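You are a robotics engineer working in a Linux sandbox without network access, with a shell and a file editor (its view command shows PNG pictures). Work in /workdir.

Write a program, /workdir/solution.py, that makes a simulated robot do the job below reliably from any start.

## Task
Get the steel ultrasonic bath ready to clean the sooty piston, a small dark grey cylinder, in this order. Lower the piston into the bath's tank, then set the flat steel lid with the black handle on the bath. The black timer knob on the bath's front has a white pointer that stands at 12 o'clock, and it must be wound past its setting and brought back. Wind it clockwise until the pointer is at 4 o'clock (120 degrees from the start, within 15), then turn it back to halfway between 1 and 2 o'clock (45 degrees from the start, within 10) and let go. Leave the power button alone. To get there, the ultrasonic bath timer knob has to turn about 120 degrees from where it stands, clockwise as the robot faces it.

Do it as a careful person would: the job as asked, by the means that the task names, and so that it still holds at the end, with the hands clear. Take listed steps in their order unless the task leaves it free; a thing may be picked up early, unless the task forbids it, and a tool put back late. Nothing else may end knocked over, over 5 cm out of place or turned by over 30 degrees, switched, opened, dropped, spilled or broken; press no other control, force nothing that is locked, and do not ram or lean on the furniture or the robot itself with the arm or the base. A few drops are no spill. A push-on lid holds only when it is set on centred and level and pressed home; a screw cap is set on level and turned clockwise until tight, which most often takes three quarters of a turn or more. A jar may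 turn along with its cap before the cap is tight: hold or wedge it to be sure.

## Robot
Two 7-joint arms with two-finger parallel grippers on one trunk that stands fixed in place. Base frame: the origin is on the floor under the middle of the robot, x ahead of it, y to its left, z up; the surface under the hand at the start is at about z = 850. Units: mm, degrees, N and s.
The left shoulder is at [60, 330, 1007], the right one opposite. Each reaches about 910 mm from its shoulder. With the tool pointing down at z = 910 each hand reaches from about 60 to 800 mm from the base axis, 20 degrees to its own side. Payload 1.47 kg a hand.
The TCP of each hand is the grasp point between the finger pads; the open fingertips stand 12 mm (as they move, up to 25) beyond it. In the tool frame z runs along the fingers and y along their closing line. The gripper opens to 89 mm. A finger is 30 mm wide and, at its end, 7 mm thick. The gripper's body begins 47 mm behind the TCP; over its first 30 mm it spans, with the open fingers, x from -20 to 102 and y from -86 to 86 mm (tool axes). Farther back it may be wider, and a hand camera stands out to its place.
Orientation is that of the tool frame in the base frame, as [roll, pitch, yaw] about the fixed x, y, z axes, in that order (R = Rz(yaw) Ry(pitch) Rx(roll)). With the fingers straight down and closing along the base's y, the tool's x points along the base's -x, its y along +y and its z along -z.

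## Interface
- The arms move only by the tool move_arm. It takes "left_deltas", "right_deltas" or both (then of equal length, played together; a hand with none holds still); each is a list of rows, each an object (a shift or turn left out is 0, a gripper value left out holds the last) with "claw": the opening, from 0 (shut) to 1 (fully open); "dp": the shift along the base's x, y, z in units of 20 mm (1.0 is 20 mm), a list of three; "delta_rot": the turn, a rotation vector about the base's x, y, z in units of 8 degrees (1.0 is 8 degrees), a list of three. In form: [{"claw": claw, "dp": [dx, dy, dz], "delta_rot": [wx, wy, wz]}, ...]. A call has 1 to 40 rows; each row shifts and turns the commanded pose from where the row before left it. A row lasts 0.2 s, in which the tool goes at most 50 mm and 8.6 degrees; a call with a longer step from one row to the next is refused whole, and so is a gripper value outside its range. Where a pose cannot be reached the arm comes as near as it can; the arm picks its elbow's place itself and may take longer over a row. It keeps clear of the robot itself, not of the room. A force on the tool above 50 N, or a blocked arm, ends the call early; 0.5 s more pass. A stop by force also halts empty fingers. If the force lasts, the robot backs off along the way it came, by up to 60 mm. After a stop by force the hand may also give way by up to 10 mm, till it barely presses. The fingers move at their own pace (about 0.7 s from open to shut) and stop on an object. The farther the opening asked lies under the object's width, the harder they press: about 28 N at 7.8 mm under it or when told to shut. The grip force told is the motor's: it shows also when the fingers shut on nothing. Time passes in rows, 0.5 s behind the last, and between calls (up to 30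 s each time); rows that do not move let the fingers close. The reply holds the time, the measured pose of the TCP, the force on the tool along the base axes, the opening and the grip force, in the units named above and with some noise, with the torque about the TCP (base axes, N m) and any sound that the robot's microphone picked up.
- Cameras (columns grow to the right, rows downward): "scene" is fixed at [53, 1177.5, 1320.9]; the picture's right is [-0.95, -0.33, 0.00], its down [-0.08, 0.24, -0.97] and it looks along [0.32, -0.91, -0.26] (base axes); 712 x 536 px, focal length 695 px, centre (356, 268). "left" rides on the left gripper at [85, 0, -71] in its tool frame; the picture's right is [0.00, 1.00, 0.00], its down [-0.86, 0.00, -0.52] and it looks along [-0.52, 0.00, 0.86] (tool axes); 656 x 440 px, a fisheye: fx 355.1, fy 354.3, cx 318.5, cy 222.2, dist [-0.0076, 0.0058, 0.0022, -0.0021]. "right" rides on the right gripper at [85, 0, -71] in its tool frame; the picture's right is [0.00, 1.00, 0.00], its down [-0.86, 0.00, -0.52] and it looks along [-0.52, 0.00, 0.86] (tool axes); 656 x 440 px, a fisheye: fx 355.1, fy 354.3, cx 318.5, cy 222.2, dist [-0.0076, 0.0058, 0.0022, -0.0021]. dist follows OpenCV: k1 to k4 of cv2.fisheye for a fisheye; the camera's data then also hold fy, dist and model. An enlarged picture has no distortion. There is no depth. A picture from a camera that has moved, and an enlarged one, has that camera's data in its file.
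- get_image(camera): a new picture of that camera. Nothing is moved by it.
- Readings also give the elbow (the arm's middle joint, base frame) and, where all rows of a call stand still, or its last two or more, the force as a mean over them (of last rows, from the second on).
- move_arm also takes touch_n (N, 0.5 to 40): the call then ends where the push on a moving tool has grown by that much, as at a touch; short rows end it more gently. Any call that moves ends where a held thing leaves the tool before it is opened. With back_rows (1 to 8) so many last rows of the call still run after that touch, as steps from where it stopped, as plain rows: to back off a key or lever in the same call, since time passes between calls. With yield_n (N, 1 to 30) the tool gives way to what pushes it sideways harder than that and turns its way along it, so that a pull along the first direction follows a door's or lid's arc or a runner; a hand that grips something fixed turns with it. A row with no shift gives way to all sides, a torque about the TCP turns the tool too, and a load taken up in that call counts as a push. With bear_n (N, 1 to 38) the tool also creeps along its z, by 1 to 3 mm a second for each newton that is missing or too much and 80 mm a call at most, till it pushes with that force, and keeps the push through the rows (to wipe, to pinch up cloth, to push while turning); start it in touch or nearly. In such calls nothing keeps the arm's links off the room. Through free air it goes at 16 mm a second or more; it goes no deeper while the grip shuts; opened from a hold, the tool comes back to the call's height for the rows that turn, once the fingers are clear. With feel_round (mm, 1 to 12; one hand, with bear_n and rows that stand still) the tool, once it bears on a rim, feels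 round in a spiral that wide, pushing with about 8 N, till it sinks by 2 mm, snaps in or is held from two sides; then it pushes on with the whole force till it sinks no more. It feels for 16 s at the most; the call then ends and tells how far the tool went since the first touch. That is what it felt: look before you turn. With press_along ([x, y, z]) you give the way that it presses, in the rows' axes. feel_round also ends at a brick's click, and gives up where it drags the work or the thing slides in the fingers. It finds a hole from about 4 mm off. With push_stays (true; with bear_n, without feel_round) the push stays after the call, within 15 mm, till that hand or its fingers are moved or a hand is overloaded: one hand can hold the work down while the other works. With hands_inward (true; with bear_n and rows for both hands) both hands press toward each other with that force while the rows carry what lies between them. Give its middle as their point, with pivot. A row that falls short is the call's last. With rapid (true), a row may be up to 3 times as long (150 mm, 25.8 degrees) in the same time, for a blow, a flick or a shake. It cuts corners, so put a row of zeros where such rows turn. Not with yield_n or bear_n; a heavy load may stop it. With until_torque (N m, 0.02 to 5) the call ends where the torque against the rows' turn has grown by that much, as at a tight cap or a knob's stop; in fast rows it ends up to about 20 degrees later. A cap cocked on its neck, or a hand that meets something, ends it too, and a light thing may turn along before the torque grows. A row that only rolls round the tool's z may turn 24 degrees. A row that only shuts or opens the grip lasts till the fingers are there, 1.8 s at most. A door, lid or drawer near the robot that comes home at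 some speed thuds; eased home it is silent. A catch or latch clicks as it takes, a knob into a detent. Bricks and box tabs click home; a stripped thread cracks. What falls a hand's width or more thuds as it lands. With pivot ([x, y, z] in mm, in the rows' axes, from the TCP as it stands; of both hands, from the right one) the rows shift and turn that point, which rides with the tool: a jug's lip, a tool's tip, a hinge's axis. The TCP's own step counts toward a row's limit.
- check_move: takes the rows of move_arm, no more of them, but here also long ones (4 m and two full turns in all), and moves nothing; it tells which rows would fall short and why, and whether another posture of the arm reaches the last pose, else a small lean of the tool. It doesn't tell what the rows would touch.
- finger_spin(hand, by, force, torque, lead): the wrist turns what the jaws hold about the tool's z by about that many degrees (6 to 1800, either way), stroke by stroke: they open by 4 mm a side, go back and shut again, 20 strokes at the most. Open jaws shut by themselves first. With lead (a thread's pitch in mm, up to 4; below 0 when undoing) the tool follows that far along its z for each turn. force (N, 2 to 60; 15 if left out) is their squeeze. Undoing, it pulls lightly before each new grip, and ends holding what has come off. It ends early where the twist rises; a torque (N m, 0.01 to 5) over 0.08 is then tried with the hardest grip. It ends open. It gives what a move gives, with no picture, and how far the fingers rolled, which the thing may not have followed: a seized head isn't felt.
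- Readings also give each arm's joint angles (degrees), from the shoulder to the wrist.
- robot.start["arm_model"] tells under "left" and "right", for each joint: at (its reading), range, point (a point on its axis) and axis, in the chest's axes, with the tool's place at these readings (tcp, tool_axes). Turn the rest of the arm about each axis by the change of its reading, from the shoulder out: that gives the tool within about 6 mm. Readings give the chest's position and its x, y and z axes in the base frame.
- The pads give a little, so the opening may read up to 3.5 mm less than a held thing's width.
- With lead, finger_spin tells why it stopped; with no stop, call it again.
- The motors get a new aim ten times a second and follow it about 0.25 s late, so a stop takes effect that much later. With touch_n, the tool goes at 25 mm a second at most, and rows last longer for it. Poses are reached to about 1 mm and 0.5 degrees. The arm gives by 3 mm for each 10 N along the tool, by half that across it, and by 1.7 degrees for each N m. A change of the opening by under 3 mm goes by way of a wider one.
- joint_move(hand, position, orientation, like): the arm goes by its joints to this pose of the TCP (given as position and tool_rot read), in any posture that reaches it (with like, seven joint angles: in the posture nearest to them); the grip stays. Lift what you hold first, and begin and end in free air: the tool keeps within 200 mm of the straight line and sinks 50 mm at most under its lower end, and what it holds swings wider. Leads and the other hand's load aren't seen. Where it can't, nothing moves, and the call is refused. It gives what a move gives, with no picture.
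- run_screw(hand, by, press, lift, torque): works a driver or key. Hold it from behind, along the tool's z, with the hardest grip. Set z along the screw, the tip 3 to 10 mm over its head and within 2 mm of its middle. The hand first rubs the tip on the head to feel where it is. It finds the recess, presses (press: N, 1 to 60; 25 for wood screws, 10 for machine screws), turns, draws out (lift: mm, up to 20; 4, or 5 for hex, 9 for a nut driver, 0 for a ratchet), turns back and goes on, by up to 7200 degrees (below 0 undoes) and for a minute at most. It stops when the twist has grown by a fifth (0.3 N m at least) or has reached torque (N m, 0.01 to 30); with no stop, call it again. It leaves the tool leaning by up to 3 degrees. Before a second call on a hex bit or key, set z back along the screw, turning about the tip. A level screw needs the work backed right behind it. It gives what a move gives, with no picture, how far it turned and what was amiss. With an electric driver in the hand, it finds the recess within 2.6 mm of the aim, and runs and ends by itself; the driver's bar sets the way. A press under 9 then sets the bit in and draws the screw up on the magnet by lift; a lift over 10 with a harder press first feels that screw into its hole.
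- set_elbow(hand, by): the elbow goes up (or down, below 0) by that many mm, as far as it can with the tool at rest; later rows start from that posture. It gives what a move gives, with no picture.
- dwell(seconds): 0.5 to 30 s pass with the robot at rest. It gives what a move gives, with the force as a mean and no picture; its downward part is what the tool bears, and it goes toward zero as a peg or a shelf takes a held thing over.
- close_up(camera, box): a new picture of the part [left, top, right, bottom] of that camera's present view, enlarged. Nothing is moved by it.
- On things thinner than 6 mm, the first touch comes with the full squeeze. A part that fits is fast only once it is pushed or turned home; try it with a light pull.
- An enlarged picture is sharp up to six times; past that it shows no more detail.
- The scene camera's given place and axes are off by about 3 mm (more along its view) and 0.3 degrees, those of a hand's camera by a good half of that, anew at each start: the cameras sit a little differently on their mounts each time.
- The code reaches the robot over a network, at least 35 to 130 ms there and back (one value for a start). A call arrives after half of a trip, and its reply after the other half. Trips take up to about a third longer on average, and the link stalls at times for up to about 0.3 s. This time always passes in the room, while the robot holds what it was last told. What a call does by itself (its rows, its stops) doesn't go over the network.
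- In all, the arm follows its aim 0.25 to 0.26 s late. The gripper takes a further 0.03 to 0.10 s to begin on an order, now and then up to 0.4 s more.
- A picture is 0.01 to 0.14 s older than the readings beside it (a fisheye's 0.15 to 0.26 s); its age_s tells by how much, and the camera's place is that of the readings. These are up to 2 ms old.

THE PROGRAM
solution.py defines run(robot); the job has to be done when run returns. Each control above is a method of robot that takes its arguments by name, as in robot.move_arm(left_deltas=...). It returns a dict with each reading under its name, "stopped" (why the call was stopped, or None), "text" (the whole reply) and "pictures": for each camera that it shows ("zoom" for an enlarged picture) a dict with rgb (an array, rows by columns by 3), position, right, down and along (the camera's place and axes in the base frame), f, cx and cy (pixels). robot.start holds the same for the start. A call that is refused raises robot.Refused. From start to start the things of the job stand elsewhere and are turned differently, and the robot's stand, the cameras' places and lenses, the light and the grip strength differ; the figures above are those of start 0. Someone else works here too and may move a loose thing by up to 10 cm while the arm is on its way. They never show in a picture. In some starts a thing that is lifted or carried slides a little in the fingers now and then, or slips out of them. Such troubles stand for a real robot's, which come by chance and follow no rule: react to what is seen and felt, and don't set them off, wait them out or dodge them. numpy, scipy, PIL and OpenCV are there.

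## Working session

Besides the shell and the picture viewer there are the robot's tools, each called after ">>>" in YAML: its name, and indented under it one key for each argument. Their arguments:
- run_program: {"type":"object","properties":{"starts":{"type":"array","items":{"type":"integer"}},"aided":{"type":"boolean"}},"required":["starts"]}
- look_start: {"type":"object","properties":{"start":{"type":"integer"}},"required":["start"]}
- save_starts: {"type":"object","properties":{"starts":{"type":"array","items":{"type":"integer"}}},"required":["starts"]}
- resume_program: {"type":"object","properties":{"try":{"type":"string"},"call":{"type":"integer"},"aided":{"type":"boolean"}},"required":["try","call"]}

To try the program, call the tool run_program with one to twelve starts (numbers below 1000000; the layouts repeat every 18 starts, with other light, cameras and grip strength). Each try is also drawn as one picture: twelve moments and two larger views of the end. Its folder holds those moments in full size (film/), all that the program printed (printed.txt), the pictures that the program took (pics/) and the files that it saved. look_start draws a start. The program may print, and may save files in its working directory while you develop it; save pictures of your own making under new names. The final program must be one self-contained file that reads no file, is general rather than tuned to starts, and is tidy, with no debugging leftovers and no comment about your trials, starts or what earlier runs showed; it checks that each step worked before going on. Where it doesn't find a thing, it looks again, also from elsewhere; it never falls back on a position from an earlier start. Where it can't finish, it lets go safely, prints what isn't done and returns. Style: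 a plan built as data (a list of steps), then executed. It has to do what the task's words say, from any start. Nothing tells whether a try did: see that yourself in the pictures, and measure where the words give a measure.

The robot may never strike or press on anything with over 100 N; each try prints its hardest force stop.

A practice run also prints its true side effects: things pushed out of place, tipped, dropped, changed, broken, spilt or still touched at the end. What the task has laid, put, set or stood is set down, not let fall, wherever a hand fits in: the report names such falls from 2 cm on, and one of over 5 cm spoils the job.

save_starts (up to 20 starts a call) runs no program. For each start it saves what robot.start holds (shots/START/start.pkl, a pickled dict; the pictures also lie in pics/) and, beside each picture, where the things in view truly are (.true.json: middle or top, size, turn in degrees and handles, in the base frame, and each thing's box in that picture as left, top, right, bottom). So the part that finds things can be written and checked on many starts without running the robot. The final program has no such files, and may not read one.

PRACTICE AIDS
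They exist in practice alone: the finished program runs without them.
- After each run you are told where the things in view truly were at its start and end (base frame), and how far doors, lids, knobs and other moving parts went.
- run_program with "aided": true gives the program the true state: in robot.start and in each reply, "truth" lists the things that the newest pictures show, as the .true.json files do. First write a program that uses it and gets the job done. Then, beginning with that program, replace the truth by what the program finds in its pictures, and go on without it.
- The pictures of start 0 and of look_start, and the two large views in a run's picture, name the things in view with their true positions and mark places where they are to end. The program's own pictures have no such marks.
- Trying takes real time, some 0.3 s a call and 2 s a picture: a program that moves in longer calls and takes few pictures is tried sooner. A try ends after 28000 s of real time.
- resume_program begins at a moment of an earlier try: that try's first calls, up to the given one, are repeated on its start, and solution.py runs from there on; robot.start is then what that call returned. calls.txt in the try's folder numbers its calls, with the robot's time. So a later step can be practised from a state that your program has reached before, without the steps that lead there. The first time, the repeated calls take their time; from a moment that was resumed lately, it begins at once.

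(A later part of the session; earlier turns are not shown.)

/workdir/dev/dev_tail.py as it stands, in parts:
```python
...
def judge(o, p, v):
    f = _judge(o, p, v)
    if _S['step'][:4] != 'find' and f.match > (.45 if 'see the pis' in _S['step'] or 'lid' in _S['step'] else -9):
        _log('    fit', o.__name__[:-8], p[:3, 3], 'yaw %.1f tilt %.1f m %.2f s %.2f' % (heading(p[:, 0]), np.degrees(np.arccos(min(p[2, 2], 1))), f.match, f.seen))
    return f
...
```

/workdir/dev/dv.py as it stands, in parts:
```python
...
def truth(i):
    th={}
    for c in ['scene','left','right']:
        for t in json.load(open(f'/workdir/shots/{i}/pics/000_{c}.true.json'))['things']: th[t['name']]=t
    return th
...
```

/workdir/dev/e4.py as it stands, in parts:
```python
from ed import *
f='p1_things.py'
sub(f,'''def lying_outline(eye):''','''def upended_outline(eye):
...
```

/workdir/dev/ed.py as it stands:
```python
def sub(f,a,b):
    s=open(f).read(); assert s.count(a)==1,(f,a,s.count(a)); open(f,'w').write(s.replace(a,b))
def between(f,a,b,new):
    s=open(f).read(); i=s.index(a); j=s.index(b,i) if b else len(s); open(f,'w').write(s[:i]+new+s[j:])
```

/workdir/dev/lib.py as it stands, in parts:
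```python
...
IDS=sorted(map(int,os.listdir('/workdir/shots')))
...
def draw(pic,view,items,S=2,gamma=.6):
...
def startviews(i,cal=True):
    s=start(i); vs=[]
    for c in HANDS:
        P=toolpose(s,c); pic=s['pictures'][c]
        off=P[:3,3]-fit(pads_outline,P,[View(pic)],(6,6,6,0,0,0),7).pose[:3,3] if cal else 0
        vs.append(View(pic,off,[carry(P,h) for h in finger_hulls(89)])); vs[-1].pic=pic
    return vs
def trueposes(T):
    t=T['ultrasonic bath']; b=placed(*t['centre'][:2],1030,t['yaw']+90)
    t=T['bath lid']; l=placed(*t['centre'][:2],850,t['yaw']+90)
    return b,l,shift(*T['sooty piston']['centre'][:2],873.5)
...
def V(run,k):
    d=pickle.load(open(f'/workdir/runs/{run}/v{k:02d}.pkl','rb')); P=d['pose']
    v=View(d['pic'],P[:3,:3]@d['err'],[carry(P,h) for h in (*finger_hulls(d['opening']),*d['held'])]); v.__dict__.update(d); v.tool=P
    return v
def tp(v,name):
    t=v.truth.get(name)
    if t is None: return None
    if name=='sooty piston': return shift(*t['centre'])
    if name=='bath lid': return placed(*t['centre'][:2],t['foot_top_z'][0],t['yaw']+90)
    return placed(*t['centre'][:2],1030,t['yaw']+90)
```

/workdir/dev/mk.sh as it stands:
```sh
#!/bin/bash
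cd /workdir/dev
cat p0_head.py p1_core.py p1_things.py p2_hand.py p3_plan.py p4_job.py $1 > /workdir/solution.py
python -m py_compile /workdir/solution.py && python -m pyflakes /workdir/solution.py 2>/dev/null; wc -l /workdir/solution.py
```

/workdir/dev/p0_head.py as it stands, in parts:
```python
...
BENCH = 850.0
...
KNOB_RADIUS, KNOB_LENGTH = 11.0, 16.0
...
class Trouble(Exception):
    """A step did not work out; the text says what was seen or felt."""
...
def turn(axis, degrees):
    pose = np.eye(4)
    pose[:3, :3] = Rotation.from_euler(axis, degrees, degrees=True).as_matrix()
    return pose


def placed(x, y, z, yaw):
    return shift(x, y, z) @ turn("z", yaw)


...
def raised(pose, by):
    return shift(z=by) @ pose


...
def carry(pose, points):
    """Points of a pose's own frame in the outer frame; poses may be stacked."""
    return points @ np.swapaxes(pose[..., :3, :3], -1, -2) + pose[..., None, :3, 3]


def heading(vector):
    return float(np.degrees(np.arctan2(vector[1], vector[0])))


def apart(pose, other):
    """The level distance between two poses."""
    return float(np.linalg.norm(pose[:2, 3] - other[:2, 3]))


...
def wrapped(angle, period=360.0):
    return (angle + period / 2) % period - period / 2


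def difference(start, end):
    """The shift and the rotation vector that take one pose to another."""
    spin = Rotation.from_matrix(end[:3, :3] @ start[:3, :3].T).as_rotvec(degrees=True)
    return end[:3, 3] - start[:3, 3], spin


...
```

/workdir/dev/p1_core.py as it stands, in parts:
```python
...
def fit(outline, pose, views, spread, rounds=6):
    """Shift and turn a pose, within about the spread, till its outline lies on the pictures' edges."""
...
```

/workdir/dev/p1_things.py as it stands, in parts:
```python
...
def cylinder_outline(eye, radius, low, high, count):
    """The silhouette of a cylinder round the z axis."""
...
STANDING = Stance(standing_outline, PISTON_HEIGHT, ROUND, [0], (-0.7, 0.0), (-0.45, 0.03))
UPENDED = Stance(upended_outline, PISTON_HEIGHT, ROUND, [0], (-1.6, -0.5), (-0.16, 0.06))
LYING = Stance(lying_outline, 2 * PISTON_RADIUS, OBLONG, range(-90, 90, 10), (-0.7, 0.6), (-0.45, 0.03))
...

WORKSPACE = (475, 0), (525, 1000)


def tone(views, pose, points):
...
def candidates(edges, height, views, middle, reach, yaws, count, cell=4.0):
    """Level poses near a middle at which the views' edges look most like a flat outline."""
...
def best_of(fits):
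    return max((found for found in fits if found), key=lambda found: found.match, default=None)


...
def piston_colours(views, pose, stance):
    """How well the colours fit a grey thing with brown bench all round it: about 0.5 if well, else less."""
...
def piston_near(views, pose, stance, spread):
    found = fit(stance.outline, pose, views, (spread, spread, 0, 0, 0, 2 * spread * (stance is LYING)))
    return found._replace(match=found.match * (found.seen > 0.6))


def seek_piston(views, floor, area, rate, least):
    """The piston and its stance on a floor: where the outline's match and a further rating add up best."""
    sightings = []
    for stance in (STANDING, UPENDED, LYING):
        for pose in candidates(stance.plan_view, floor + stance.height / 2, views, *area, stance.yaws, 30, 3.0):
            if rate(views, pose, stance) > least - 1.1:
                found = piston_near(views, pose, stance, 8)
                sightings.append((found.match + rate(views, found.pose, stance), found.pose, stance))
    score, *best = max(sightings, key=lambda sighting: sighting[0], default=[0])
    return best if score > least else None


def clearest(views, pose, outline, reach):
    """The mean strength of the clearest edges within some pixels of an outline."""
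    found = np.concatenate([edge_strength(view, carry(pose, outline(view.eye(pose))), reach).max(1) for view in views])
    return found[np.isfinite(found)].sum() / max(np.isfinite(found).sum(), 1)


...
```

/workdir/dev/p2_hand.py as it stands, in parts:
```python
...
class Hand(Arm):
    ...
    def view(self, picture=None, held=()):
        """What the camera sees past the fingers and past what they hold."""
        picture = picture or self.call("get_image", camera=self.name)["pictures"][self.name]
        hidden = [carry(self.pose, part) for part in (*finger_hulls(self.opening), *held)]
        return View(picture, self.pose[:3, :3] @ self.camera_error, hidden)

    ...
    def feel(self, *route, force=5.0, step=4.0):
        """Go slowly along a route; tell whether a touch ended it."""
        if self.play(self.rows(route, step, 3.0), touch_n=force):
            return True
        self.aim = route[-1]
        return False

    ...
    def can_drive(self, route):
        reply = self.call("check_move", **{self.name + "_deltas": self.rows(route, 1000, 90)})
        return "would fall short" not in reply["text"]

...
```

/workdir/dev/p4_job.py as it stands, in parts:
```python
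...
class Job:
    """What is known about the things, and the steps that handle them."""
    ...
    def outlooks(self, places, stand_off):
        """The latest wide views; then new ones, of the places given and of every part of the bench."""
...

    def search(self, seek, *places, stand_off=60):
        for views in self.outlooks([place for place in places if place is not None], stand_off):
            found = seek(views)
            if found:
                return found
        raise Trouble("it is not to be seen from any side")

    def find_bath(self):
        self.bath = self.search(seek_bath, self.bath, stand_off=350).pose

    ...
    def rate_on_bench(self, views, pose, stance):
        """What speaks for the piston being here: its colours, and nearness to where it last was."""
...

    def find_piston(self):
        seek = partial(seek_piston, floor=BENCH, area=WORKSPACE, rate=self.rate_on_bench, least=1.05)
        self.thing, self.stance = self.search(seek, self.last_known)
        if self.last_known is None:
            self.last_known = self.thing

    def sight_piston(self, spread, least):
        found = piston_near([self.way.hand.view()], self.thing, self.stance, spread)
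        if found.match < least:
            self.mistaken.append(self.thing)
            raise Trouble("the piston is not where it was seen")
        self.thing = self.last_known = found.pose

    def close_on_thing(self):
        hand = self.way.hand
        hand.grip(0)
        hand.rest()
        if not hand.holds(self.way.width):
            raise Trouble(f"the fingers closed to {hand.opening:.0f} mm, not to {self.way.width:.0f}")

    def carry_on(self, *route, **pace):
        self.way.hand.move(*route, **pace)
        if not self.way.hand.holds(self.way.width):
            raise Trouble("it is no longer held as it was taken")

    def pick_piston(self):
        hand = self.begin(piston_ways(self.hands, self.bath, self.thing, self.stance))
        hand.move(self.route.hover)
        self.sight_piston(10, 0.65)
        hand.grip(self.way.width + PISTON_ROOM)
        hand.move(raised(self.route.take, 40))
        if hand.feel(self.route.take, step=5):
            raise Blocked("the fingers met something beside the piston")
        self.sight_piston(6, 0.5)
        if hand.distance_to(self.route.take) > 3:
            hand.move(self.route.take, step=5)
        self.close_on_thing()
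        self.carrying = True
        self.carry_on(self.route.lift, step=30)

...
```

```bash
cd /workdir/dev; nproc; cat > t19.py <<'E'
import os; os.environ['PARTS']='p0_head p1_core p1_things p2_hand p3_plan p4_job'; os.environ['OMP_NUM_THREADS']='1'
from lib import *
from multiprocessing import Pool
cv2.setNumThreads(1)
def J(b,last=None):
    j=Job.__new__(Job); j.bath=b; j.mistaken=[]; j.last_known=last; return j
def scores(vs,b,p):
    j=J(b); out=[]
    for stance in (STANDING,UPENDED,LYING):
        tr,fa=(0,0),(0,None)
        for pose in candidates(stance.plan_view, BENCH + stance.height / 2, vs, *WORKSPACE, stance.yaws, 30, 3.0):
            if j.rate_on_bench(vs, pose, stance) > -.05:
                f = piston_near(vs, pose, stance, 8); s=f.match+j.rate_on_bench(vs,f.pose,stance)
                d=apart(f.pose,p) if p is not None else 999
                if d<30: tr=max(tr,(s,d))
                elif s>fa[0]: fa=(s,f.pose[:2,3].round())
        out.append('%.2f(%2.0f)/%.2f%s'%(*tr,fa[0],fa[1] if fa[0]>.95 else ''))
    return '  '.join(out)
def one(i):
    b,l,p=trueposes(truth(i)); return '%d '%i+scores(startviews(i),b,p)
def two(a):
    v=V(*a); t=v.truth.get('sooty piston')
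    return '%s %s '%(a,t and t['tilt'])+scores([v],v.bath,tp(v,'sooty piston'))
jobs=[]
for r in sorted(glob.glob('/workdir/runs/0[01][0189]_start*')):
    for f in sorted(glob.glob(r+'/v*.pkl')):
        d=pickle.load(open(f,'rb'))
        if d['step']=='find the piston': jobs.append((os.path.basename(r),int(f[-6:-4])))
with Pool(2) as P:
    print('\n'.join(P.map(one,IDS[:18],1))); print('\n'.join(P.map(two,jobs,1)))
E
time python t19.py
```

```text
2
0 1.29( 2)/0.60  0.00( 0)/0.58  1.01( 3)/0.63
1 1.41( 1)/0.99[719. -90.]  0.00( 0)/0.54  1.21( 1)/0.98[201. 739.]
2 1.50( 1)/0.66  1.03( 1)/0.64  1.24( 4)/0.92
3 1.29( 2)/0.60  1.23( 3)/0.62  0.00( 0)/0.81
4 1.31( 2)/0.20  1.18( 3)/0.52  0.65(11)/0.39
5 1.35( 2)/0.45  1.16( 2)/0.55  1.03( 4)/0.74
6 1.45( 1)/0.38  1.07( 1)/0.83  1.14( 4)/0.93
7 1.37( 0)/0.43  1.14( 0)/0.65  1.26( 3)/0.62
8 1.65( 2)/0.48  0.97( 1)/0.33  0.00( 0)/0.78
9 1.43( 1)/0.13  1.14( 2)/0.48  0.00( 0)/0.76
10 1.48( 1)/0.61  1.01( 1)/0.47  0.00( 0)/0.64
11 1.48( 2)/0.86  1.19( 2)/0.37  0.00( 0)/0.57
12 1.44( 3)/0.77  1.16( 4)/0.54  1.20( 1)/0.90
13 1.43( 2)/0.21  0.89( 2)/0.43  1.16( 3)/0.73
14 1.27( 1)/0.54  1.29( 1)/0.73  0.00( 0)/0.92
15 1.44( 1)/0.41  1.16( 1)/0.42  1.22( 2)/0.84
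16 1.47( 1)/0.96[765. -36.]  1.27( 1)/0.59  0.00( 0)/0.80
17 1.49( 2)/0.86  1.18( 2)/0.63  1.21( 0)/0.89
('008_start10', 4) 90 0.00( 0)/0.43  0.00( 0)/0.96[  94. -185.]  1.33( 1)/0.68
('008_start10', 6) 90 0.00( 0)/0.62  0.00( 0)/0.99[  93. -185.]  1.27( 1)/0.86
('008_start10', 8) 90 0.35( 7)/0.47  0.00( 0)/1.00[  93. -186.]  1.31( 2)/0.59
('008_start10', 10) 90 0.00( 0)/0.47  0.00( 0)/0.65  1.31( 1)/1.02[1010. -254.]
('008_start4', 6) 0 0.00( 0)/0.99[296. 616.]  0.00( 0)/0.76  0.00( 0)/0.96[ 609. -253.]
('008_start4', 8) 0 0.00( 0)/0.67  0.00( 0)/0.92  0.00( 0)/0.82
('008_start4', 10) 0 0.00( 0)/0.68  0.00( 0)/0.83  0.00( 0)/0.89
('008_start4', 12) 0 0.00( 0)/0.86  0.00( 0)/0.91  0.00( 0)/0.84
('008_start4', 13) 0 0.00( 0)/0.89  0.00( 0)/0.67  0.00( 0)/1.02[ 869. -315.]
('008_start4', 15) 0 0.00( 0)/0.97[295. 616.]  0.00( 0)/0.76  0.00( 0)/0.99[293. 666.]
('009_start0', 4) 0 1.29( 1)/0.51  0.54(28)/1.03[134. 325.]  0.00( 0)/0.64
('009_start0', 10) 90 0.00( 0)/0.71  0.00( 0)/1.00[409. 106.]  1.26( 2)/0.66
('009_start0', 17) 90 0.00( 0)/0.53  0.00( 0)/0.74  0.00( 0)/1.30[255. 389.]
('009_start0', 19) 90 0.00( 0)/0.50  0.00( 0)/0.81  0.00( 0)/1.31[255. 389.]
('009_start0', 20) 90 0.00( 0)/0.86  0.00( 0)/0.74  0.00( 0)/0.79
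('009_start0', 21) 90 0.00( 0)/0.65  0.00( 0)/0.54  0.00( 0)/0.78
('009_start0', 22) 90 0.00( 0)/0.83  0.00( 0)/0.65  0.00( 0)/1.01[500. -24.]
('009_start0', 23) 90 0.00( 0)/0.53  0.00( 0)/0.60  0.00( 0)/1.06[ 491. -229.]
('009_start0', 24) 90 0.00( 0)/0.91  0.00( 0)/0.62  0.00( 0)/1.07[ 747. -631.]
('009_start0', 26) 90 0.00( 0)/0.39  0.00( 0)/0.78  0.00( 0)/1.34[255. 389.]
('009_start0', 27) 90 0.00( 0)/0.84  0.00( 0)/0.73  0.00( 0)/0.97[165. 808.]
('009_start0', 28) 90 0.00( 0)/0.68  0.00( 0)/0.47  0.00( 0)/0.77
('009_start0', 29) 90 0.00( 0)/0.93  0.00( 0)/0.62  0.00( 0)/1.05[500. -24.]
('009_start0', 31) 90 0.00( 0)/0.62  0.00( 0)/0.72  0.00( 0)/1.29[255. 389.]
('009_start0', 32) 90 0.00( 0)/0.88  0.00( 0)/0.75  0.00( 0)/0.88
('009_start0', 33) 90 0.00( 0)/0.68  0.00( 0)/0.55  0.00( 0)/0.76
('009_start0', 34) 90 0.00( 0)/0.85  0.00( 0)/0.71  0.00( 0)/1.00[500. -24.]
('009_start0', 35) 90 0.00( 0)/0.46  0.00( 0)/0.65  0.00( 0)/1.11[ 491. -229.]
('009_start0', 36) 90 0.00( 0)/0.91  0.00( 0)/0.68  0.00( 0)/1.12[ 747. -631.]
('009_start0', 37) 90 0.00( 0)/0.78  0.00( 0)/0.69  0.00( 0)/0.80
('009_start0', 38) 90 0.00( 0)/0.70  0.00( 0)/0.75  0.00( 0)/0.86
('009_start0', 39) 90 0.00( 0)/0.57  0.00( 0)/0.74  0.00( 0)/1.35[255. 389.]
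('009_start0', 40) 90 0.00( 0)/0.92  0.00( 0)/0.74  0.00( 0)/0.87
('009_start0', 41) 90 0.00( 0)/0.66  0.00( 0)/0.52  0.00( 0)/0.78
('009_start0', 42) 90 0.00( 0)/0.86  0.00( 0)/0.87  0.00( 0)/1.00[500. -24.]
('009_start0', 43) 90 0.00( 0)/0.89  0.00( 0)/0.62  0.00( 0)/1.01[ 491. -229.]
('009_start0', 44) 90 0.00( 0)/0.93  0.00( 0)/0.63  0.00( 0)/1.02[ 585. -953.]
('009_start0', 45) 90 0.00( 0)/0.83  0.00( 0)/0.79  0.00( 0)/0.80
('009_start0', 46) 90 0.00( 0)/0.77  0.00( 0)/0.71  0.00( 0)/0.92
('009_start0', 47) 90 0.00( 0)/0.53  0.00( 0)/0.73  0.00( 0)/1.33[255. 389.]
('010_start1', 4) 180 0.00( 0)/0.00  1.52( 3)/0.84  0.00( 0)/0.83
('010_start1', 5) 180 0.00( 0)/0.85  1.67( 3)/0.74  0.37(24)/1.03[500. -27.]
('010_start1', 6) 180 0.00( 0)/0.63  1.61( 1)/0.88  0.00( 0)/0.88
('010_start1', 7) 180 0.00( 0)/0.99[ 497. -154.]  0.48( 2)/0.69  0.00( 0)/1.03[ 586. -956.]
('010_start1', 8) 180 1.00( 5)/0.58  1.24( 4)/0.87  0.00( 0)/0.88
('010_start1', 9) 180 1.07( 4)/0.91  1.63( 3)/1.11[ 405. -207.]  1.10( 3)/0.70
('010_start1', 11) 180 0.00( 0)/0.00  1.51( 3)/0.84  0.00( 0)/0.90
('010_start1', 12) 180 0.36(26)/0.88  1.66( 3)/0.71  0.38(28)/1.05[500. -27.]
('010_start1', 13) 180 0.00( 0)/0.62  1.50( 3)/0.86  0.00( 0)/0.88
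('010_start1', 14) 180 0.00( 0)/1.00[ 497. -154.]  1.49( 2)/0.67  0.00( 0)/1.05[ 586. -956.]
('010_start1', 15) 180 0.88( 5)/0.63  1.20( 4)/0.85  0.00( 0)/0.70
('010_start1', 16) 180 1.06( 5)/0.92  1.64( 3)/1.13[ 405. -203.]  0.68(27)/0.64
('010_start1', 17) 180 1.11( 4)/0.50  1.47( 4)/0.76  1.13( 5)/1.01[ 495. -230.]
('010_start1', 18) 180 0.00( 0)/0.78  0.00( 0)/0.72  0.00( 0)/0.98[217. 684.]
('010_start1', 19) 180 0.00( 0)/0.00  1.53( 3)/0.83  0.00( 0)/0.87
('010_start1', 20) 180 0.00( 0)/0.87  1.67( 4)/0.76  0.30(29)/1.02[501. -26.]
('010_start1', 21) 180 0.00( 0)/0.65  1.59( 3)/0.87  0.00( 0)/0.89
('010_start1', 22) 180 0.00( 0)/1.00[ 497. -154.]  0.57( 2)/0.70  0.00( 0)/1.03[ 586. -956.]
('010_start1', 23) 180 0.97( 5)/0.56  1.25( 5)/0.83  0.00( 0)/0.78
('010_start1', 24) 180 1.09( 4)/0.93  1.63( 2)/0.72  1.07( 2)/0.85
('010_start1', 25) 180 1.09( 5)/0.19  1.55( 5)/0.78  1.08( 5)/1.02[ 495. -229.]
('010_start1', 26) 180 0.00( 0)/0.80  0.00( 0)/0.67  0.00( 0)/0.92
('010_start1', 27) 180 0.00( 0)/0.00  1.56( 3)/0.84  0.00( 0)/0.86
('010_start1', 28) 180 0.00( 0)/0.90  1.66( 3)/0.75  0.41(25)/1.05[500. -27.]
('010_start1', 29) 180 0.00( 0)/0.65  1.61( 2)/0.87  0.00( 0)/0.87
('010_start1', 30) 180 0.00( 0)/0.98[ 497. -154.]  0.57( 2)/0.75  0.00( 0)/1.06[ 748. -635.]
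('010_start1', 31) 180 0.88( 5)/0.71  1.23( 4)/0.79  0.00( 0)/0.74
('010_start1', 32) 180 1.10( 3)/0.89  1.63( 3)/0.80  1.08( 3)/0.86
('010_start1', 33) 180 1.13( 4)/0.56  1.54( 3)/0.76  1.10( 5)/0.99[ 495. -231.]
('010_start1', 34) 180 0.00( 0)/0.82  0.00( 0)/0.81  0.00( 0)/0.81
('010_start1', 35) 180 0.00( 0)/0.00  1.58( 3)/0.81  0.00( 0)/0.88
('010_start1', 36) 180 0.00( 0)/0.83  1.65( 3)/0.72  0.47(20)/1.02[500. -27.]
('010_start1', 37) 180 0.00( 0)/0.66  1.57( 3)/0.86  0.00( 0)/0.89
('010_start1', 38) 180 0.00( 0)/1.00[ 497. -155.]  0.29( 4)/0.68  0.00( 0)/1.13[ 749. -635.]
('010_start1', 39) 180 0.99( 5)/0.66  1.30( 4)/0.82  0.00( 0)/0.82
('010_start1', 40) 180 1.10( 3)/0.88  1.64( 3)/0.89  0.71(26)/0.87
('010_start1', 41) 180 1.11( 4)/0.52  1.54( 4)/0.83  1.12( 4)/1.00[ 496. -231.]
('010_start1', 42) 180 0.00( 0)/0.68  0.00( 0)/0.78  0.00( 0)/1.00[217. 684.]
('010_start1', 43) 180 0.00( 0)/0.00  1.55( 3)/0.87  0.00( 0)/0.86
('010_start1', 44) 180 0.00( 0)/0.84  1.68( 3)/0.69  0.36(24)/1.05[500. -27.]
('010_start1', 45) 180 0.00( 0)/0.67  1.59( 3)/0.84  0.00( 0)/0.88
('010_start1', 46) 180 0.00( 0)/0.98[ 497. -154.]  0.42( 3)/0.67  0.00( 0)/1.04[ 586. -956.]
('010_start1', 47) 180 1.02( 5)/0.64  1.28( 5)/0.78  0.00( 0)/0.90
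('010_start1', 48) 180 1.08( 5)/0.91  1.63( 5)/1.11[ 405. -202.]  1.08( 3)/0.86
('010_start1', 49) 180 1.04( 5)/0.43  1.57( 5)/0.78  1.05( 5)/0.83
('010_start1', 50) 180 0.00( 0)/0.82  0.00( 0)/0.77  0.00( 0)/0.94
('010_start6', 4) 0 1.48( 1)/0.57  0.68( 4)/0.92  1.13( 9)/0.88
real	1m22.115s
user	2m32.784s
sys	0m7.004s
```

```bash
cd /workdir/dev; python - <<'E'
from ed import *
sub('p1_things.py','(-1.6, -0.5)','(-1.7, -0.85)')
E
cat > t20.py <<'E'
import os; os.environ['PARTS']='p0_head p1_core p1_things p2_hand p3_plan p4_job'; os.environ['OMP_NUM_THREADS']='1'
from lib import *
for r in sorted(glob.glob('/workdir/runs/0[01][0789]_start*')):
    for f in sorted(glob.glob(r+'/v*.pkl')):
        d=pickle.load(open(f,'rb'))
        if d['step']!='pick up the piston' or d['opening']<55: continue
        v=V(os.path.basename(r),int(f[-6:-4])); t=v.truth.get('sooty piston'); th=v.thing
        st=LYING if abs(th[2,3]-870)<.1 else UPENDED if t and t['tilt']==180 else STANDING
        fo=piston_near([v],th,st,10 if d['opening']>80 else 6)
        print(os.path.basename(r),f[-6:-4],'hover' if d['opening']>80 else 'take ',t and t['tilt'],'d %3.0f'%(apart(fo.pose,tp(v,'sooty piston')) if t else 999),'m %.2f c %.2f sum %.2f'%(fo.match,piston_colours([v],fo.pose,st),fo.match+piston_colours([v],fo.pose,st)))
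E
python t20.py
```

```text
008_start0 02 hover 0 d   1 m 0.80 c 0.41 sum 1.21
008_start0 03 take  0 d   2 m 0.85 c 0.37 sum 1.21
008_start10 02 hover 0 d   2 m 0.90 c 0.62 sum 1.52
008_start10 03 take  0 d   2 m 0.87 c 0.50 sum 1.37
008_start10 05 hover 90 d 216 m 0.25 c 0.17 sum 0.42
008_start10 07 hover 90 d 216 m 0.31 c 0.16 sum 0.47
008_start10 09 hover 90 d 214 m 0.29 c 0.15 sum 0.45
008_start10 11 hover 90 d 261 m 0.37 c -1.57 sum -1.20
008_start4 02 hover 0 d   3 m 0.83 c 0.53 sum 1.36
008_start4 03 take  0 d   3 m 0.80 c 0.33 sum 1.13
008_start4 07 hover 0 d 391 m 0.34 c 0.17 sum 0.51
008_start4 09 hover 0 d 430 m 0.43 c -0.25 sum 0.18
008_start4 11 hover 0 d 361 m 0.32 c -0.09 sum 0.23
008_start4 14 hover 0 d 270 m 0.57 c 0.14 sum 0.71
008_start4 16 hover 0 d 270 m 0.60 c 0.11 sum 0.70
009_start0 02 hover 0 d   1 m 0.80 c 0.41 sum 1.20
009_start0 03 take  0 d   2 m 0.85 c 0.34 sum 1.19
009_start0 05 hover 0 d   2 m 0.82 c 0.43 sum 1.25
009_start0 06 take  0 d   2 m 0.87 c 0.37 sum 1.24
009_start0 11 hover 90 d   1 m 0.86 c 0.60 sum 1.46
009_start0 12 take  90 d   2 m 0.85 c 0.55 sum 1.40
009_start0 18 hover 90 d 479 m 0.33 c -0.07 sum 0.25
009_start0 25 hover 90 d 365 m 0.45 c 0.22 sum 0.67
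009_start0 30 hover 90 d 246 m 0.48 c -0.28 sum 0.20
009_start0 48 hover 90 d 472 m 0.30 c -0.09 sum 0.21
009_start10 02 hover 0 d   2 m 0.87 c 0.63 sum 1.50
009_start10 03 take  0 d   2 m 0.90 c 0.50 sum 1.40
009_start4 02 hover 0 d   2 m 0.82 c 0.53 sum 1.35
009_start4 03 take  0 d   3 m 0.82 c 0.18 sum 1.00
010_start0 02 hover 0 d   1 m 0.82 c 0.40 sum 1.22
010_start0 03 take  0 d   2 m 0.84 c 0.39 sum 1.23
010_start1 02 hover 0 d   1 m 0.84 c 0.54 sum 1.37
010_start1 03 take  0 d   2 m 0.83 c 0.52 sum 1.35
010_start1 10 hover 180 d   4 m 0.44 c 0.30 sum 0.74
010_start17 02 hover 0 d   3 m 0.91 c 0.57 sum 1.49
010_start17 03 take  0 d   2 m 0.80 c -0.24 sum 0.57
010_start3 02 hover 0 d   1 m 0.89 c 0.57 sum 1.45
010_start3 03 take  0 d   1 m 0.96 c 0.31 sum 1.27
010_start4 02 hover 0 d   2 m 0.80 c 0.51 sum 1.31
010_start4 03 take  0 d   2 m 0.80 c 0.04 sum 0.84
010_start6 02 hover 0 d   2 m 0.83 c 0.69 sum 1.52
010_start6 03 take  0 d   2 m 0.84 c 0.43 sum 1.26
010_start6 05 hover 0 d   1 m 0.77 c 0.70 sum 1.46
010_start6 06 take  0 d   1 m 0.81 c 0.38 sum 1.19
```

```bash
cd /workdir/dev; cat > t21.py <<'E'
from lib import *
ims=[]
for k in (17,18):
    v=V('009_start0',k); print(v.truth.keys(), v.thing[:3,3], v.truth.get('sooty piston'))
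    ims.append(draw(v.pic,v,[(lying_outline,placed(255,389,870,0),(0,255,0))],S=1))
cv2.imwrite('/tmp/a.png',np.hstack(ims))
E
python t21.py
```

```text
dict_keys(['sooty piston', 'bath lid', 'ultrasonic bath', 'ultrasonic bath timer knob', 'spare sprocket', 'sponge', 'degreaser bottle trigger', 'new spark plug', 'ultrasonic bath power button', 'spark plug stand', 'degreaser bottle']) [380.28  73.94 870.  ] {'name': 'sooty piston', 'centre': [676.0, 158.0, 930.0], 'size': [40.0, 40.0, 47.0], 'yaw': 180.0, 'tilt': 90, 'foot_top_z': [903.0, 957.0]}
dict_keys(['sooty piston', 'bath lid', 'ultrasonic bath', 'ultrasonic bath timer knob', 'vice jaw', 'spare sprocket', 'vice screw bar', 'sponge', 'wheel spindle', 'oil can', 'spindle nut']) [255.86 389.85 870.  ] {'name': 'sooty piston', 'centre': [676.0, 158.0, 930.0], 'size': [40.0, 40.0, 47.0], 'yaw': 180.0, 'tilt': 90, 'foot_top_z': [903.0, 957.0]}
```

View /tmp/a.png

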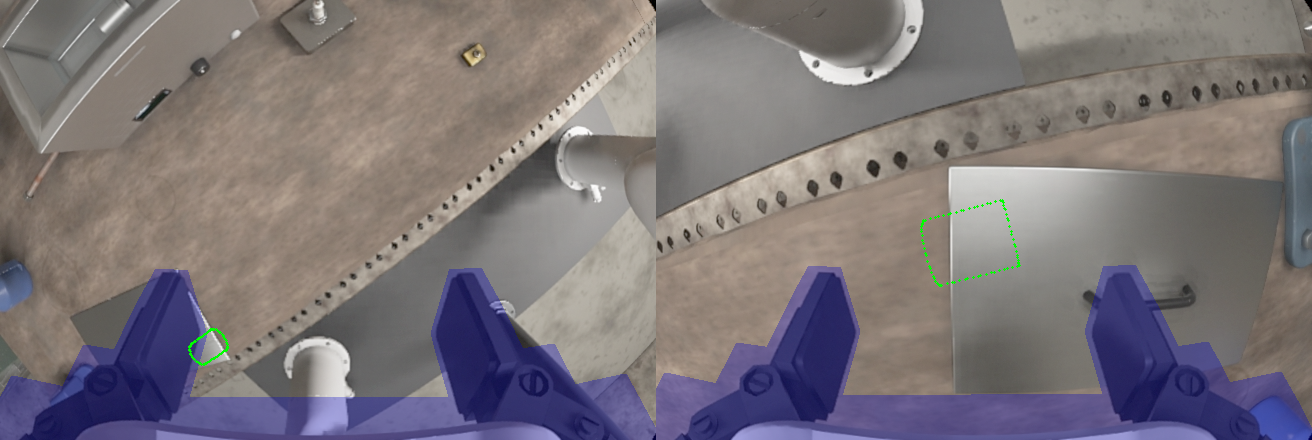

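```bash
cd /workdir/dev; cat > e5.py <<'E'
from ed import *
f='p1_things.py'
between(f,'def seek_piston(','def clearest(','''def seek_piston(views, floor, area, rate, least):
    """The piston and its stance on a floor: where the outline's match and a further rating add up best."""
    sightings = []
    for stance in (STANDING, UPENDED, LYING):
        for pose in candidates(stance.plan_view, floor + stance.height / 2, views, *area, stance.yaws, 30, 3.0):
            if rate(views, pose, stance) > least - 1.1:
                found = piston_near(views, pose, stance, 8)
                sightings.append(Sighting(found.pose, found.match + rate(views, found.pose, stance), stance))
    return best_of(sighting for sighting in sightings if sighting.match > least)


''')
sub(f,'''WORKSPACE = (475, 0), (525, 1000)
''','''WORKSPACE = (475, 0), (525, 1000)
Sighting = namedtuple("Sighting", "pose match stance")
''')
f='p4_job.py'
between(f,'    def search(','    def find_bath','''    def search(self, seek, *places, stand_off=60, sure=0.0):
        """Look about till something is found that matches well enough to be sure; else take the best."""
        best = None
        for views in self.outlooks([place for place in places if place is not None], stand_off):
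            best = best_of([best, seek(views)])
            if best and best.match > sure:
                break
        if not best:
            raise Trouble("it is not to be seen from any side")
        return best

''')
between(f,'    def find_piston(','    def close_on_thing','''    def find_piston(self):
        seek = partial(seek_piston, floor=BENCH, area=WORKSPACE, rate=self.rate_on_bench, least=0.95)
        self.thing, _, self.stance = self.search(seek, self.last_known, sure=1.15)
        if self.last_known is None:
            self.last_known = self.thing

    def sight_piston(self, spread, least_match, least_colours):
        views = [self.way.hand.view()]
        found = piston_near(views, self.thing, self.stance, spread)
        if found.match < least_match or piston_colours(views, found.pose, self.stance) < least_colours:
            self.mistaken.append(self.thing)
            raise Trouble("the piston is not where it was seen")
        self.thing = self.last_known = found.pose

''')
sub(f,'self.sight_piston(10, 0.65)','self.sight_piston(10, 0.65, 0.0)')
sub(f,'self.sight_piston(6, 0.5)','self.sight_piston(6, 0.5, -np.inf)')
E
python e5.py; grep -n "held" /workdir/runs/010_start*/log.txt | head -50
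```

```text
/workdir/runs/010_start0/log.txt:27:    held [-6.9  0.2 21.7] yaw 48.0 tilt 0
/workdir/runs/010_start0/log.txt:32:    held [-6.3  0.1 21.7] yaw 109.0 tilt 6
/workdir/runs/010_start0/log.txt:73:    held [ 1.8  0.1 16.1] yaw -105.0 tilt 0
/workdir/runs/010_start0/log.txt:78:    held [ 2.1 -0.4 19.9] yaw -90.0 tilt 0
/workdir/runs/010_start1/log.txt:25:    28.4 l move_ 9  [ 279.  -201.6 1102.4] F [-0.5 -0.5  0.3] w 0.1 q [62  9  6 88 -1 70  1] stopped in row 9 (left hand): the held thing left the tool; the commanded pose is now the measured one thud
/workdir/runs/010_start17/log.txt:27:    held [-8.6  0.3 26.4] yaw -8.0 tilt 0
/workdir/runs/010_start17/log.txt:32:    held [-8.9  0.1 27. ] yaw -31.0 tilt 6
/workdir/runs/010_start17/log.txt:73:    held [ 5.  -5.2 24.7] yaw -120.0 tilt 0
/workdir/runs/010_start17/log.txt:78:    held [ 8.2 -5.1 27.4] yaw -95.0 tilt 10
/workdir/runs/010_start3/log.txt:27:    held [-9.9 -0.  25.5] yaw 54.0 tilt 0
/workdir/runs/010_start3/log.txt:32:    held [-10.2   0.   26. ] yaw 96.0 tilt 6
/workdir/runs/010_start3/log.txt:77:    held [ 1.2  4.  21. ] yaw 18.0 tilt 0
/workdir/runs/010_start3/log.txt:82:    held [ 1.9  4.3 21.4] yaw 89.0 tilt 0
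/workdir/runs/010_start4/log.txt:27:    held [-11.9   0.2  24.8] yaw 86.0 tilt 0
/workdir/runs/010_start4/log.txt:32:    held [-11.5   0.5  24.1] yaw 63.0 tilt 6
/workdir/runs/010_start4/log.txt:105:    held [-0.7  5.5 22.6] yaw -9.0 tilt 0
/workdir/runs/010_start4/log.txt:110:    held [-1.4  5.1 22.7] yaw -89.0 tilt 0
/workdir/runs/010_start6/log.txt:25:    30.6 r move_ 9  [ 310.5 -278.2 1081.4] F [ 0.3 -1.   1.8] w 0.1 q [ 16 -35   2 128  -6  96 141] stopped in row 8 (right hand): the held thing left the tool; the commanded pose is now the measured one 
/workdir/runs/010_start6/log.txt:52:    held [-9.   0.2 25.2] yaw 4.0 tilt 2
/workdir/runs/010_start6/log.txt:57:    held [-9.2 -0.5 24.8] yaw 124.0 tilt 8
/workdir/runs/010_start6/log.txt:96:    held [ 3.4 -2.3 24.6] yaw 97.0 tilt 0
/workdir/runs/010_start6/log.txt:101:    held [ 2.5 -2.1 24.6] yaw 90.0 tilt 1
```

```bash
cd /workdir/dev; cat > t22.py <<'E'
import os; os.environ['PARTS']='p0_head p1_core p1_things p2_hand p3_plan p4_job'; os.environ['OMP_NUM_THREADS']='1'
from lib import *
def seen_from(frame,outline):
    return lambda eye: carry(frame, outline((eye-frame[:3,3])@frame[:3,:3]))
for r in sorted(glob.glob('/workdir/runs/01*_start*')):
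    L0=None
    for f in sorted(glob.glob(r+'/v*.pkl')):
        d=pickle.load(open(f,'rb'))
        if 'lid' not in d['step']: continue
        v=V(os.path.basename(r),int(f[-6:-4]))
        if 20<d['opening']<30: L0=np.linalg.inv(v.tool)@v.thing
        if d['opening']>12: continue
        o=seen_from(L0,lid_outline); n=judge(o,v.tool,[v])
        a=fit(o,v.tool,[v],(4,2,4,1,18,1),8); b=fit(o,a.pose,[v],(3,2,3,2,4,2),6)
        t=v.truth['bath lid']
        out=[]
        for x in (a,b):
            Lw=x.pose@L0; out.append('m %.2f d %s rot %s | c %s yaw %.1f tilt %.1f'%(x.match,(np.linalg.inv(v.tool)@x.pose)[:3,3].round(1),Rotation.from_matrix(v.tool[:3,:3].T@x.pose[:3,:3]).as_rotvec(degrees=True).round(1),(carry(Lw,np.array([[0,0,13.5]]))[0]-t['centre']).round(1),wrapped(heading(Lw[:,0])-90-t['yaw'],180),np.degrees(np.arccos(Lw[2,2]))))
        print(os.path.basename(r),f[-6:-4],'nominal %.2f seen %.2f tilt %d'%(n.match,n.seen,t['tilt']),(carry(v.tool@L0,np.array([[0,0,13.5]]))[0]-t['centre']).round(1),*out,sep='\n   ')
E
python t22.py
```

```text
010_start0
   10
   nominal 0.94 seen 0.37 tilt 0
   [ 0.   1.4 -1.9]
   m 0.96 d [-0.7 -0.7 -0.5] rot [-0.  -0.2  0.3] | c [ 0.9  2.  -1.4] yaw -0.5 tilt 0.2
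   m 0.96 d [-1.4 -0.6 -0.3] rot [-0.  -0.1  0.3] | c [ 1.   2.6 -1.6] yaw -0.5 tilt 0.1
010_start0
   11
   nominal -0.02 seen 0.37 tilt 0
   [-0.8  1.7  1.9]
   m 0.97 d [ 1.3 -1.   4.2] rot [ 0.1 -0.3  0.3] | c [ 0.1  0.5 -2.3] yaw -0.7 tilt 0.3
   m 0.97 d [ 2.1 -1.   4.2] rot [ 0.1 -0.4  0.4] | c [ 0.2 -0.3 -2.3] yaw -0.8 tilt 0.4
010_start17
   10
   nominal 0.84 seen 0.31 tilt 0
   [-2.  -1.7 -2.3]
   m 0.97 d [ 1.  -0.8 -1.5] rot [-0.9 -0.8  0. ] | c [-2.4 -0.4 -1.5] yaw -0.9 tilt 1.2
   m 0.98 d [ 1.7 -0.8 -1.4] rot [-1.  -0.  -0.4] | c [-1.8  0.4 -1.8] yaw -0.1 tilt 1.0
010_start17
   11
   nominal 0.09 seen 0.31 tilt 10
   [-2.7 -5.1  0.4]
   m 0.76 d [ 2.  -1.9  2.2] rot [ -1.  -11.9  -0.4] | c [-3.  -9.1 -1.6] yaw -0.7 tilt 10.3
   m 0.77 d [ 1.1 -2.1  2.3] rot [ -1.3 -11.2  -0.6] | c [-3.  -9.7 -1.8] yaw -0.1 tilt 9.9
010_start3
   10
   nominal 0.84 seen 0.33 tilt 0
   [ 1.   0.3 -2.5]
   m 0.93 d [ 1.9  0.3 -1. ] rot [0.3 0.3 0.3] | c [-1.1  0.2 -1.6] yaw 0.4 tilt 0.3
   m 0.96 d [ 2.7  0.7 -1.1] rot [0.6 0.3 0.4] | c [-1.9  0.3 -1.7] yaw 0.3 tilt 0.6
010_start3
   11
   nominal 0.53 seen 0.33 tilt 0
   [-0.   1.6 -2. ]
   m 0.81 d [-1.3  0.5 -1. ] rot [0.2 0.1 0.4] | c [-0.8  2.9 -1.3] yaw 0.7 tilt 0.4
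   m 0.80 d [-1.6  0.6 -1. ] rot [0.3 0.1 0.4] | c [-0.8  3.2 -1.3] yaw 0.7 tilt 0.5
010_start4
   13
   nominal 0.90 seen 0.31 tilt 0
   [ 1.4  0.8 -2.2]
   m 0.99 d [-1.6 -0.8 -0. ] rot [-0.1  1.1 -0.1] | c [ 0.5  1.6 -1.7] yaw -1.2 tilt 1.0
   m 1.00 d [-0.9 -0.3 -1. ] rot [-0.  -0.1 -0.8] | c [ 0.6  0.7 -1.2] yaw -0.0 tilt 0.4
010_start4
   14
   nominal 0.51 seen 0.31 tilt 0
   [ 0.6 -2.  -2.4]
   m 0.87 d [-3.3 -0.8  0.5] rot [ 0.4  0.4 -0.5] | c [ 1.8  1.1 -2.4] yaw -0.9 tilt 0.9
   m 0.86 d [-3.5 -0.5  0.2] rot [ 0.5 -0.5 -0.9] | c [ 1.4  1.6 -2.2] yaw -0.1 tilt 0.6
010_start6
   13
   nominal 0.01 seen 0.39 tilt 0
   [-1.  -2.6  3.4]
   m 0.99 d [ 1.2 -1.5  4.7] rot [-0.2 -0.4  0.3] | c [-1.4 -1.6 -1.6] yaw 0.4 tilt 0.3
   m 0.99 d [ 0.8 -1.4  4.8] rot [-0.1 -0.3  0.3] | c [-1.3 -1.9 -1.6] yaw 0.4 tilt 0.2
010_start6
   14
   nominal 0.04 seen 0.39 tilt 1
   [-1.5 -1.5  3.4]
   m 0.98 d [-0.5 -1.3  4.7] rot [ 0.1 -0.9  0.2] | c [-1.7 -2.4 -1.5] yaw -0.4 tilt 0.9
   m 0.98 d [-0.6 -1.3  4.9] rot [ 0.1 -0.7  0.2] | c [-1.6 -2.3 -1.7] yaw -0.3 tilt 0.7
```

```bash
cd /workdir/dev; cat > e6.py <<'E'
from ed import *
f='p1_things.py'
between(f,'def lying_outline(','PLATE = ','''def outline_in(frame, outline, eye):
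    """The outline of a thing that stands at a pose within another frame."""
    return carry(frame, outline((eye - frame[:3, 3]) @ frame[:3, :3]))


def lying_outline(eye):
    return outline_in(turn("x", 90), standing_outline, eye)


''')
between(f,'''    tipped = turn("y", -90)''','''

def pointer_outline''','''    return outline_in(turn("y", -90), lambda eye: cylinder_outline(eye, KNOB_RADIUS, 0, KNOB_LENGTH, 14), eye)
''')
f='p4_job.py'
between(f,'    def set_lid(','        if hand.feel(raised(route.over','''    def levelled_route(self):
        """The lid's route, made up for any turn that the lid has taken between the fingers."""
        hand, route = self.way.hand, self.route
        outline = partial(outline_in, np.linalg.inv(route.put) @ self.bath, lid_outline)
        found = fit(outline, hand.pose, [hand.view()], (4, 2, 5, 1, 18, 1), 8)
        if found.match > 0.6 and np.linalg.norm(difference(hand.pose, found.pose)[1]) > 3:
            slide = np.linalg.inv(found.pose) @ hand.pose
            levelled = {name: getattr(route, name) @ slide for name in ("front", "over", "low", "put")}
            if hand.can_drive(levelled.values()):
                return route._replace(**levelled)
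        return route

    def set_lid(self):
        hand = self.way.hand
        self.carry_on(self.route.lift, self.route.front, step=25, step_degrees=6)
        route = self.levelled_route()
        self.carry_on(route.front, route.over, step=25, step_degrees=6)
        low = route.low
''')
E
python e6.py; ./mk.sh dev_tail.py; sed -n '/def levelled_route/,/def check_lid/p' p4_job.py
```

```text
1311 /workdir/solution.py
    def levelled_route(self):
        """The lid's route, made up for any turn that the lid has taken between the fingers."""
        hand, route = self.way.hand, self.route
        outline = partial(outline_in, np.linalg.inv(route.put) @ self.bath, lid_outline)
        found = fit(outline, hand.pose, [hand.view()], (4, 2, 5, 1, 18, 1), 8)
        if found.match > 0.6 and np.linalg.norm(difference(hand.pose, found.pose)[1]) > 3:
            slide = np.linalg.inv(found.pose) @ hand.pose
            levelled = {name: getattr(route, name) @ slide for name in ("front", "over", "low", "put")}
            if hand.can_drive(levelled.values()):
                return route._replace(**levelled)
        return route

    def set_lid(self):
        hand = self.way.hand
        self.carry_on(self.route.lift, self.route.front, step=25, step_degrees=6)
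        route = self.levelled_route()
        self.carry_on(route.front, route.over, step=25, step_degrees=6)
        low = route.low
        if hand.feel(raised(route.over, low[2, 3] - route.over[2, 3]), force=4):
            hand.move(raised(hand.aim, 8))
            low = raised(low, hand.aim[2, 3] - low[2, 3])
        if hand.feel(low, force=3):
            raise Blocked("the lid met something over the bath")
        if not hand.feel(raised(route.put, -10), step=1.5) or hand.pose[2, 3] > route.put[2, 3] + 22:
            raise Blocked("the lid did not come to rest on the rim")
        hand.grip(HANDLE_OPENING)
        self.carrying = False
        self.last_known = self.bath
        hand.move(backed(hand.aim, 40), step=15)
        hand.move(route.look, step=25)
        hand.grip(FULL_OPENING)

    def check_lid(self):
```

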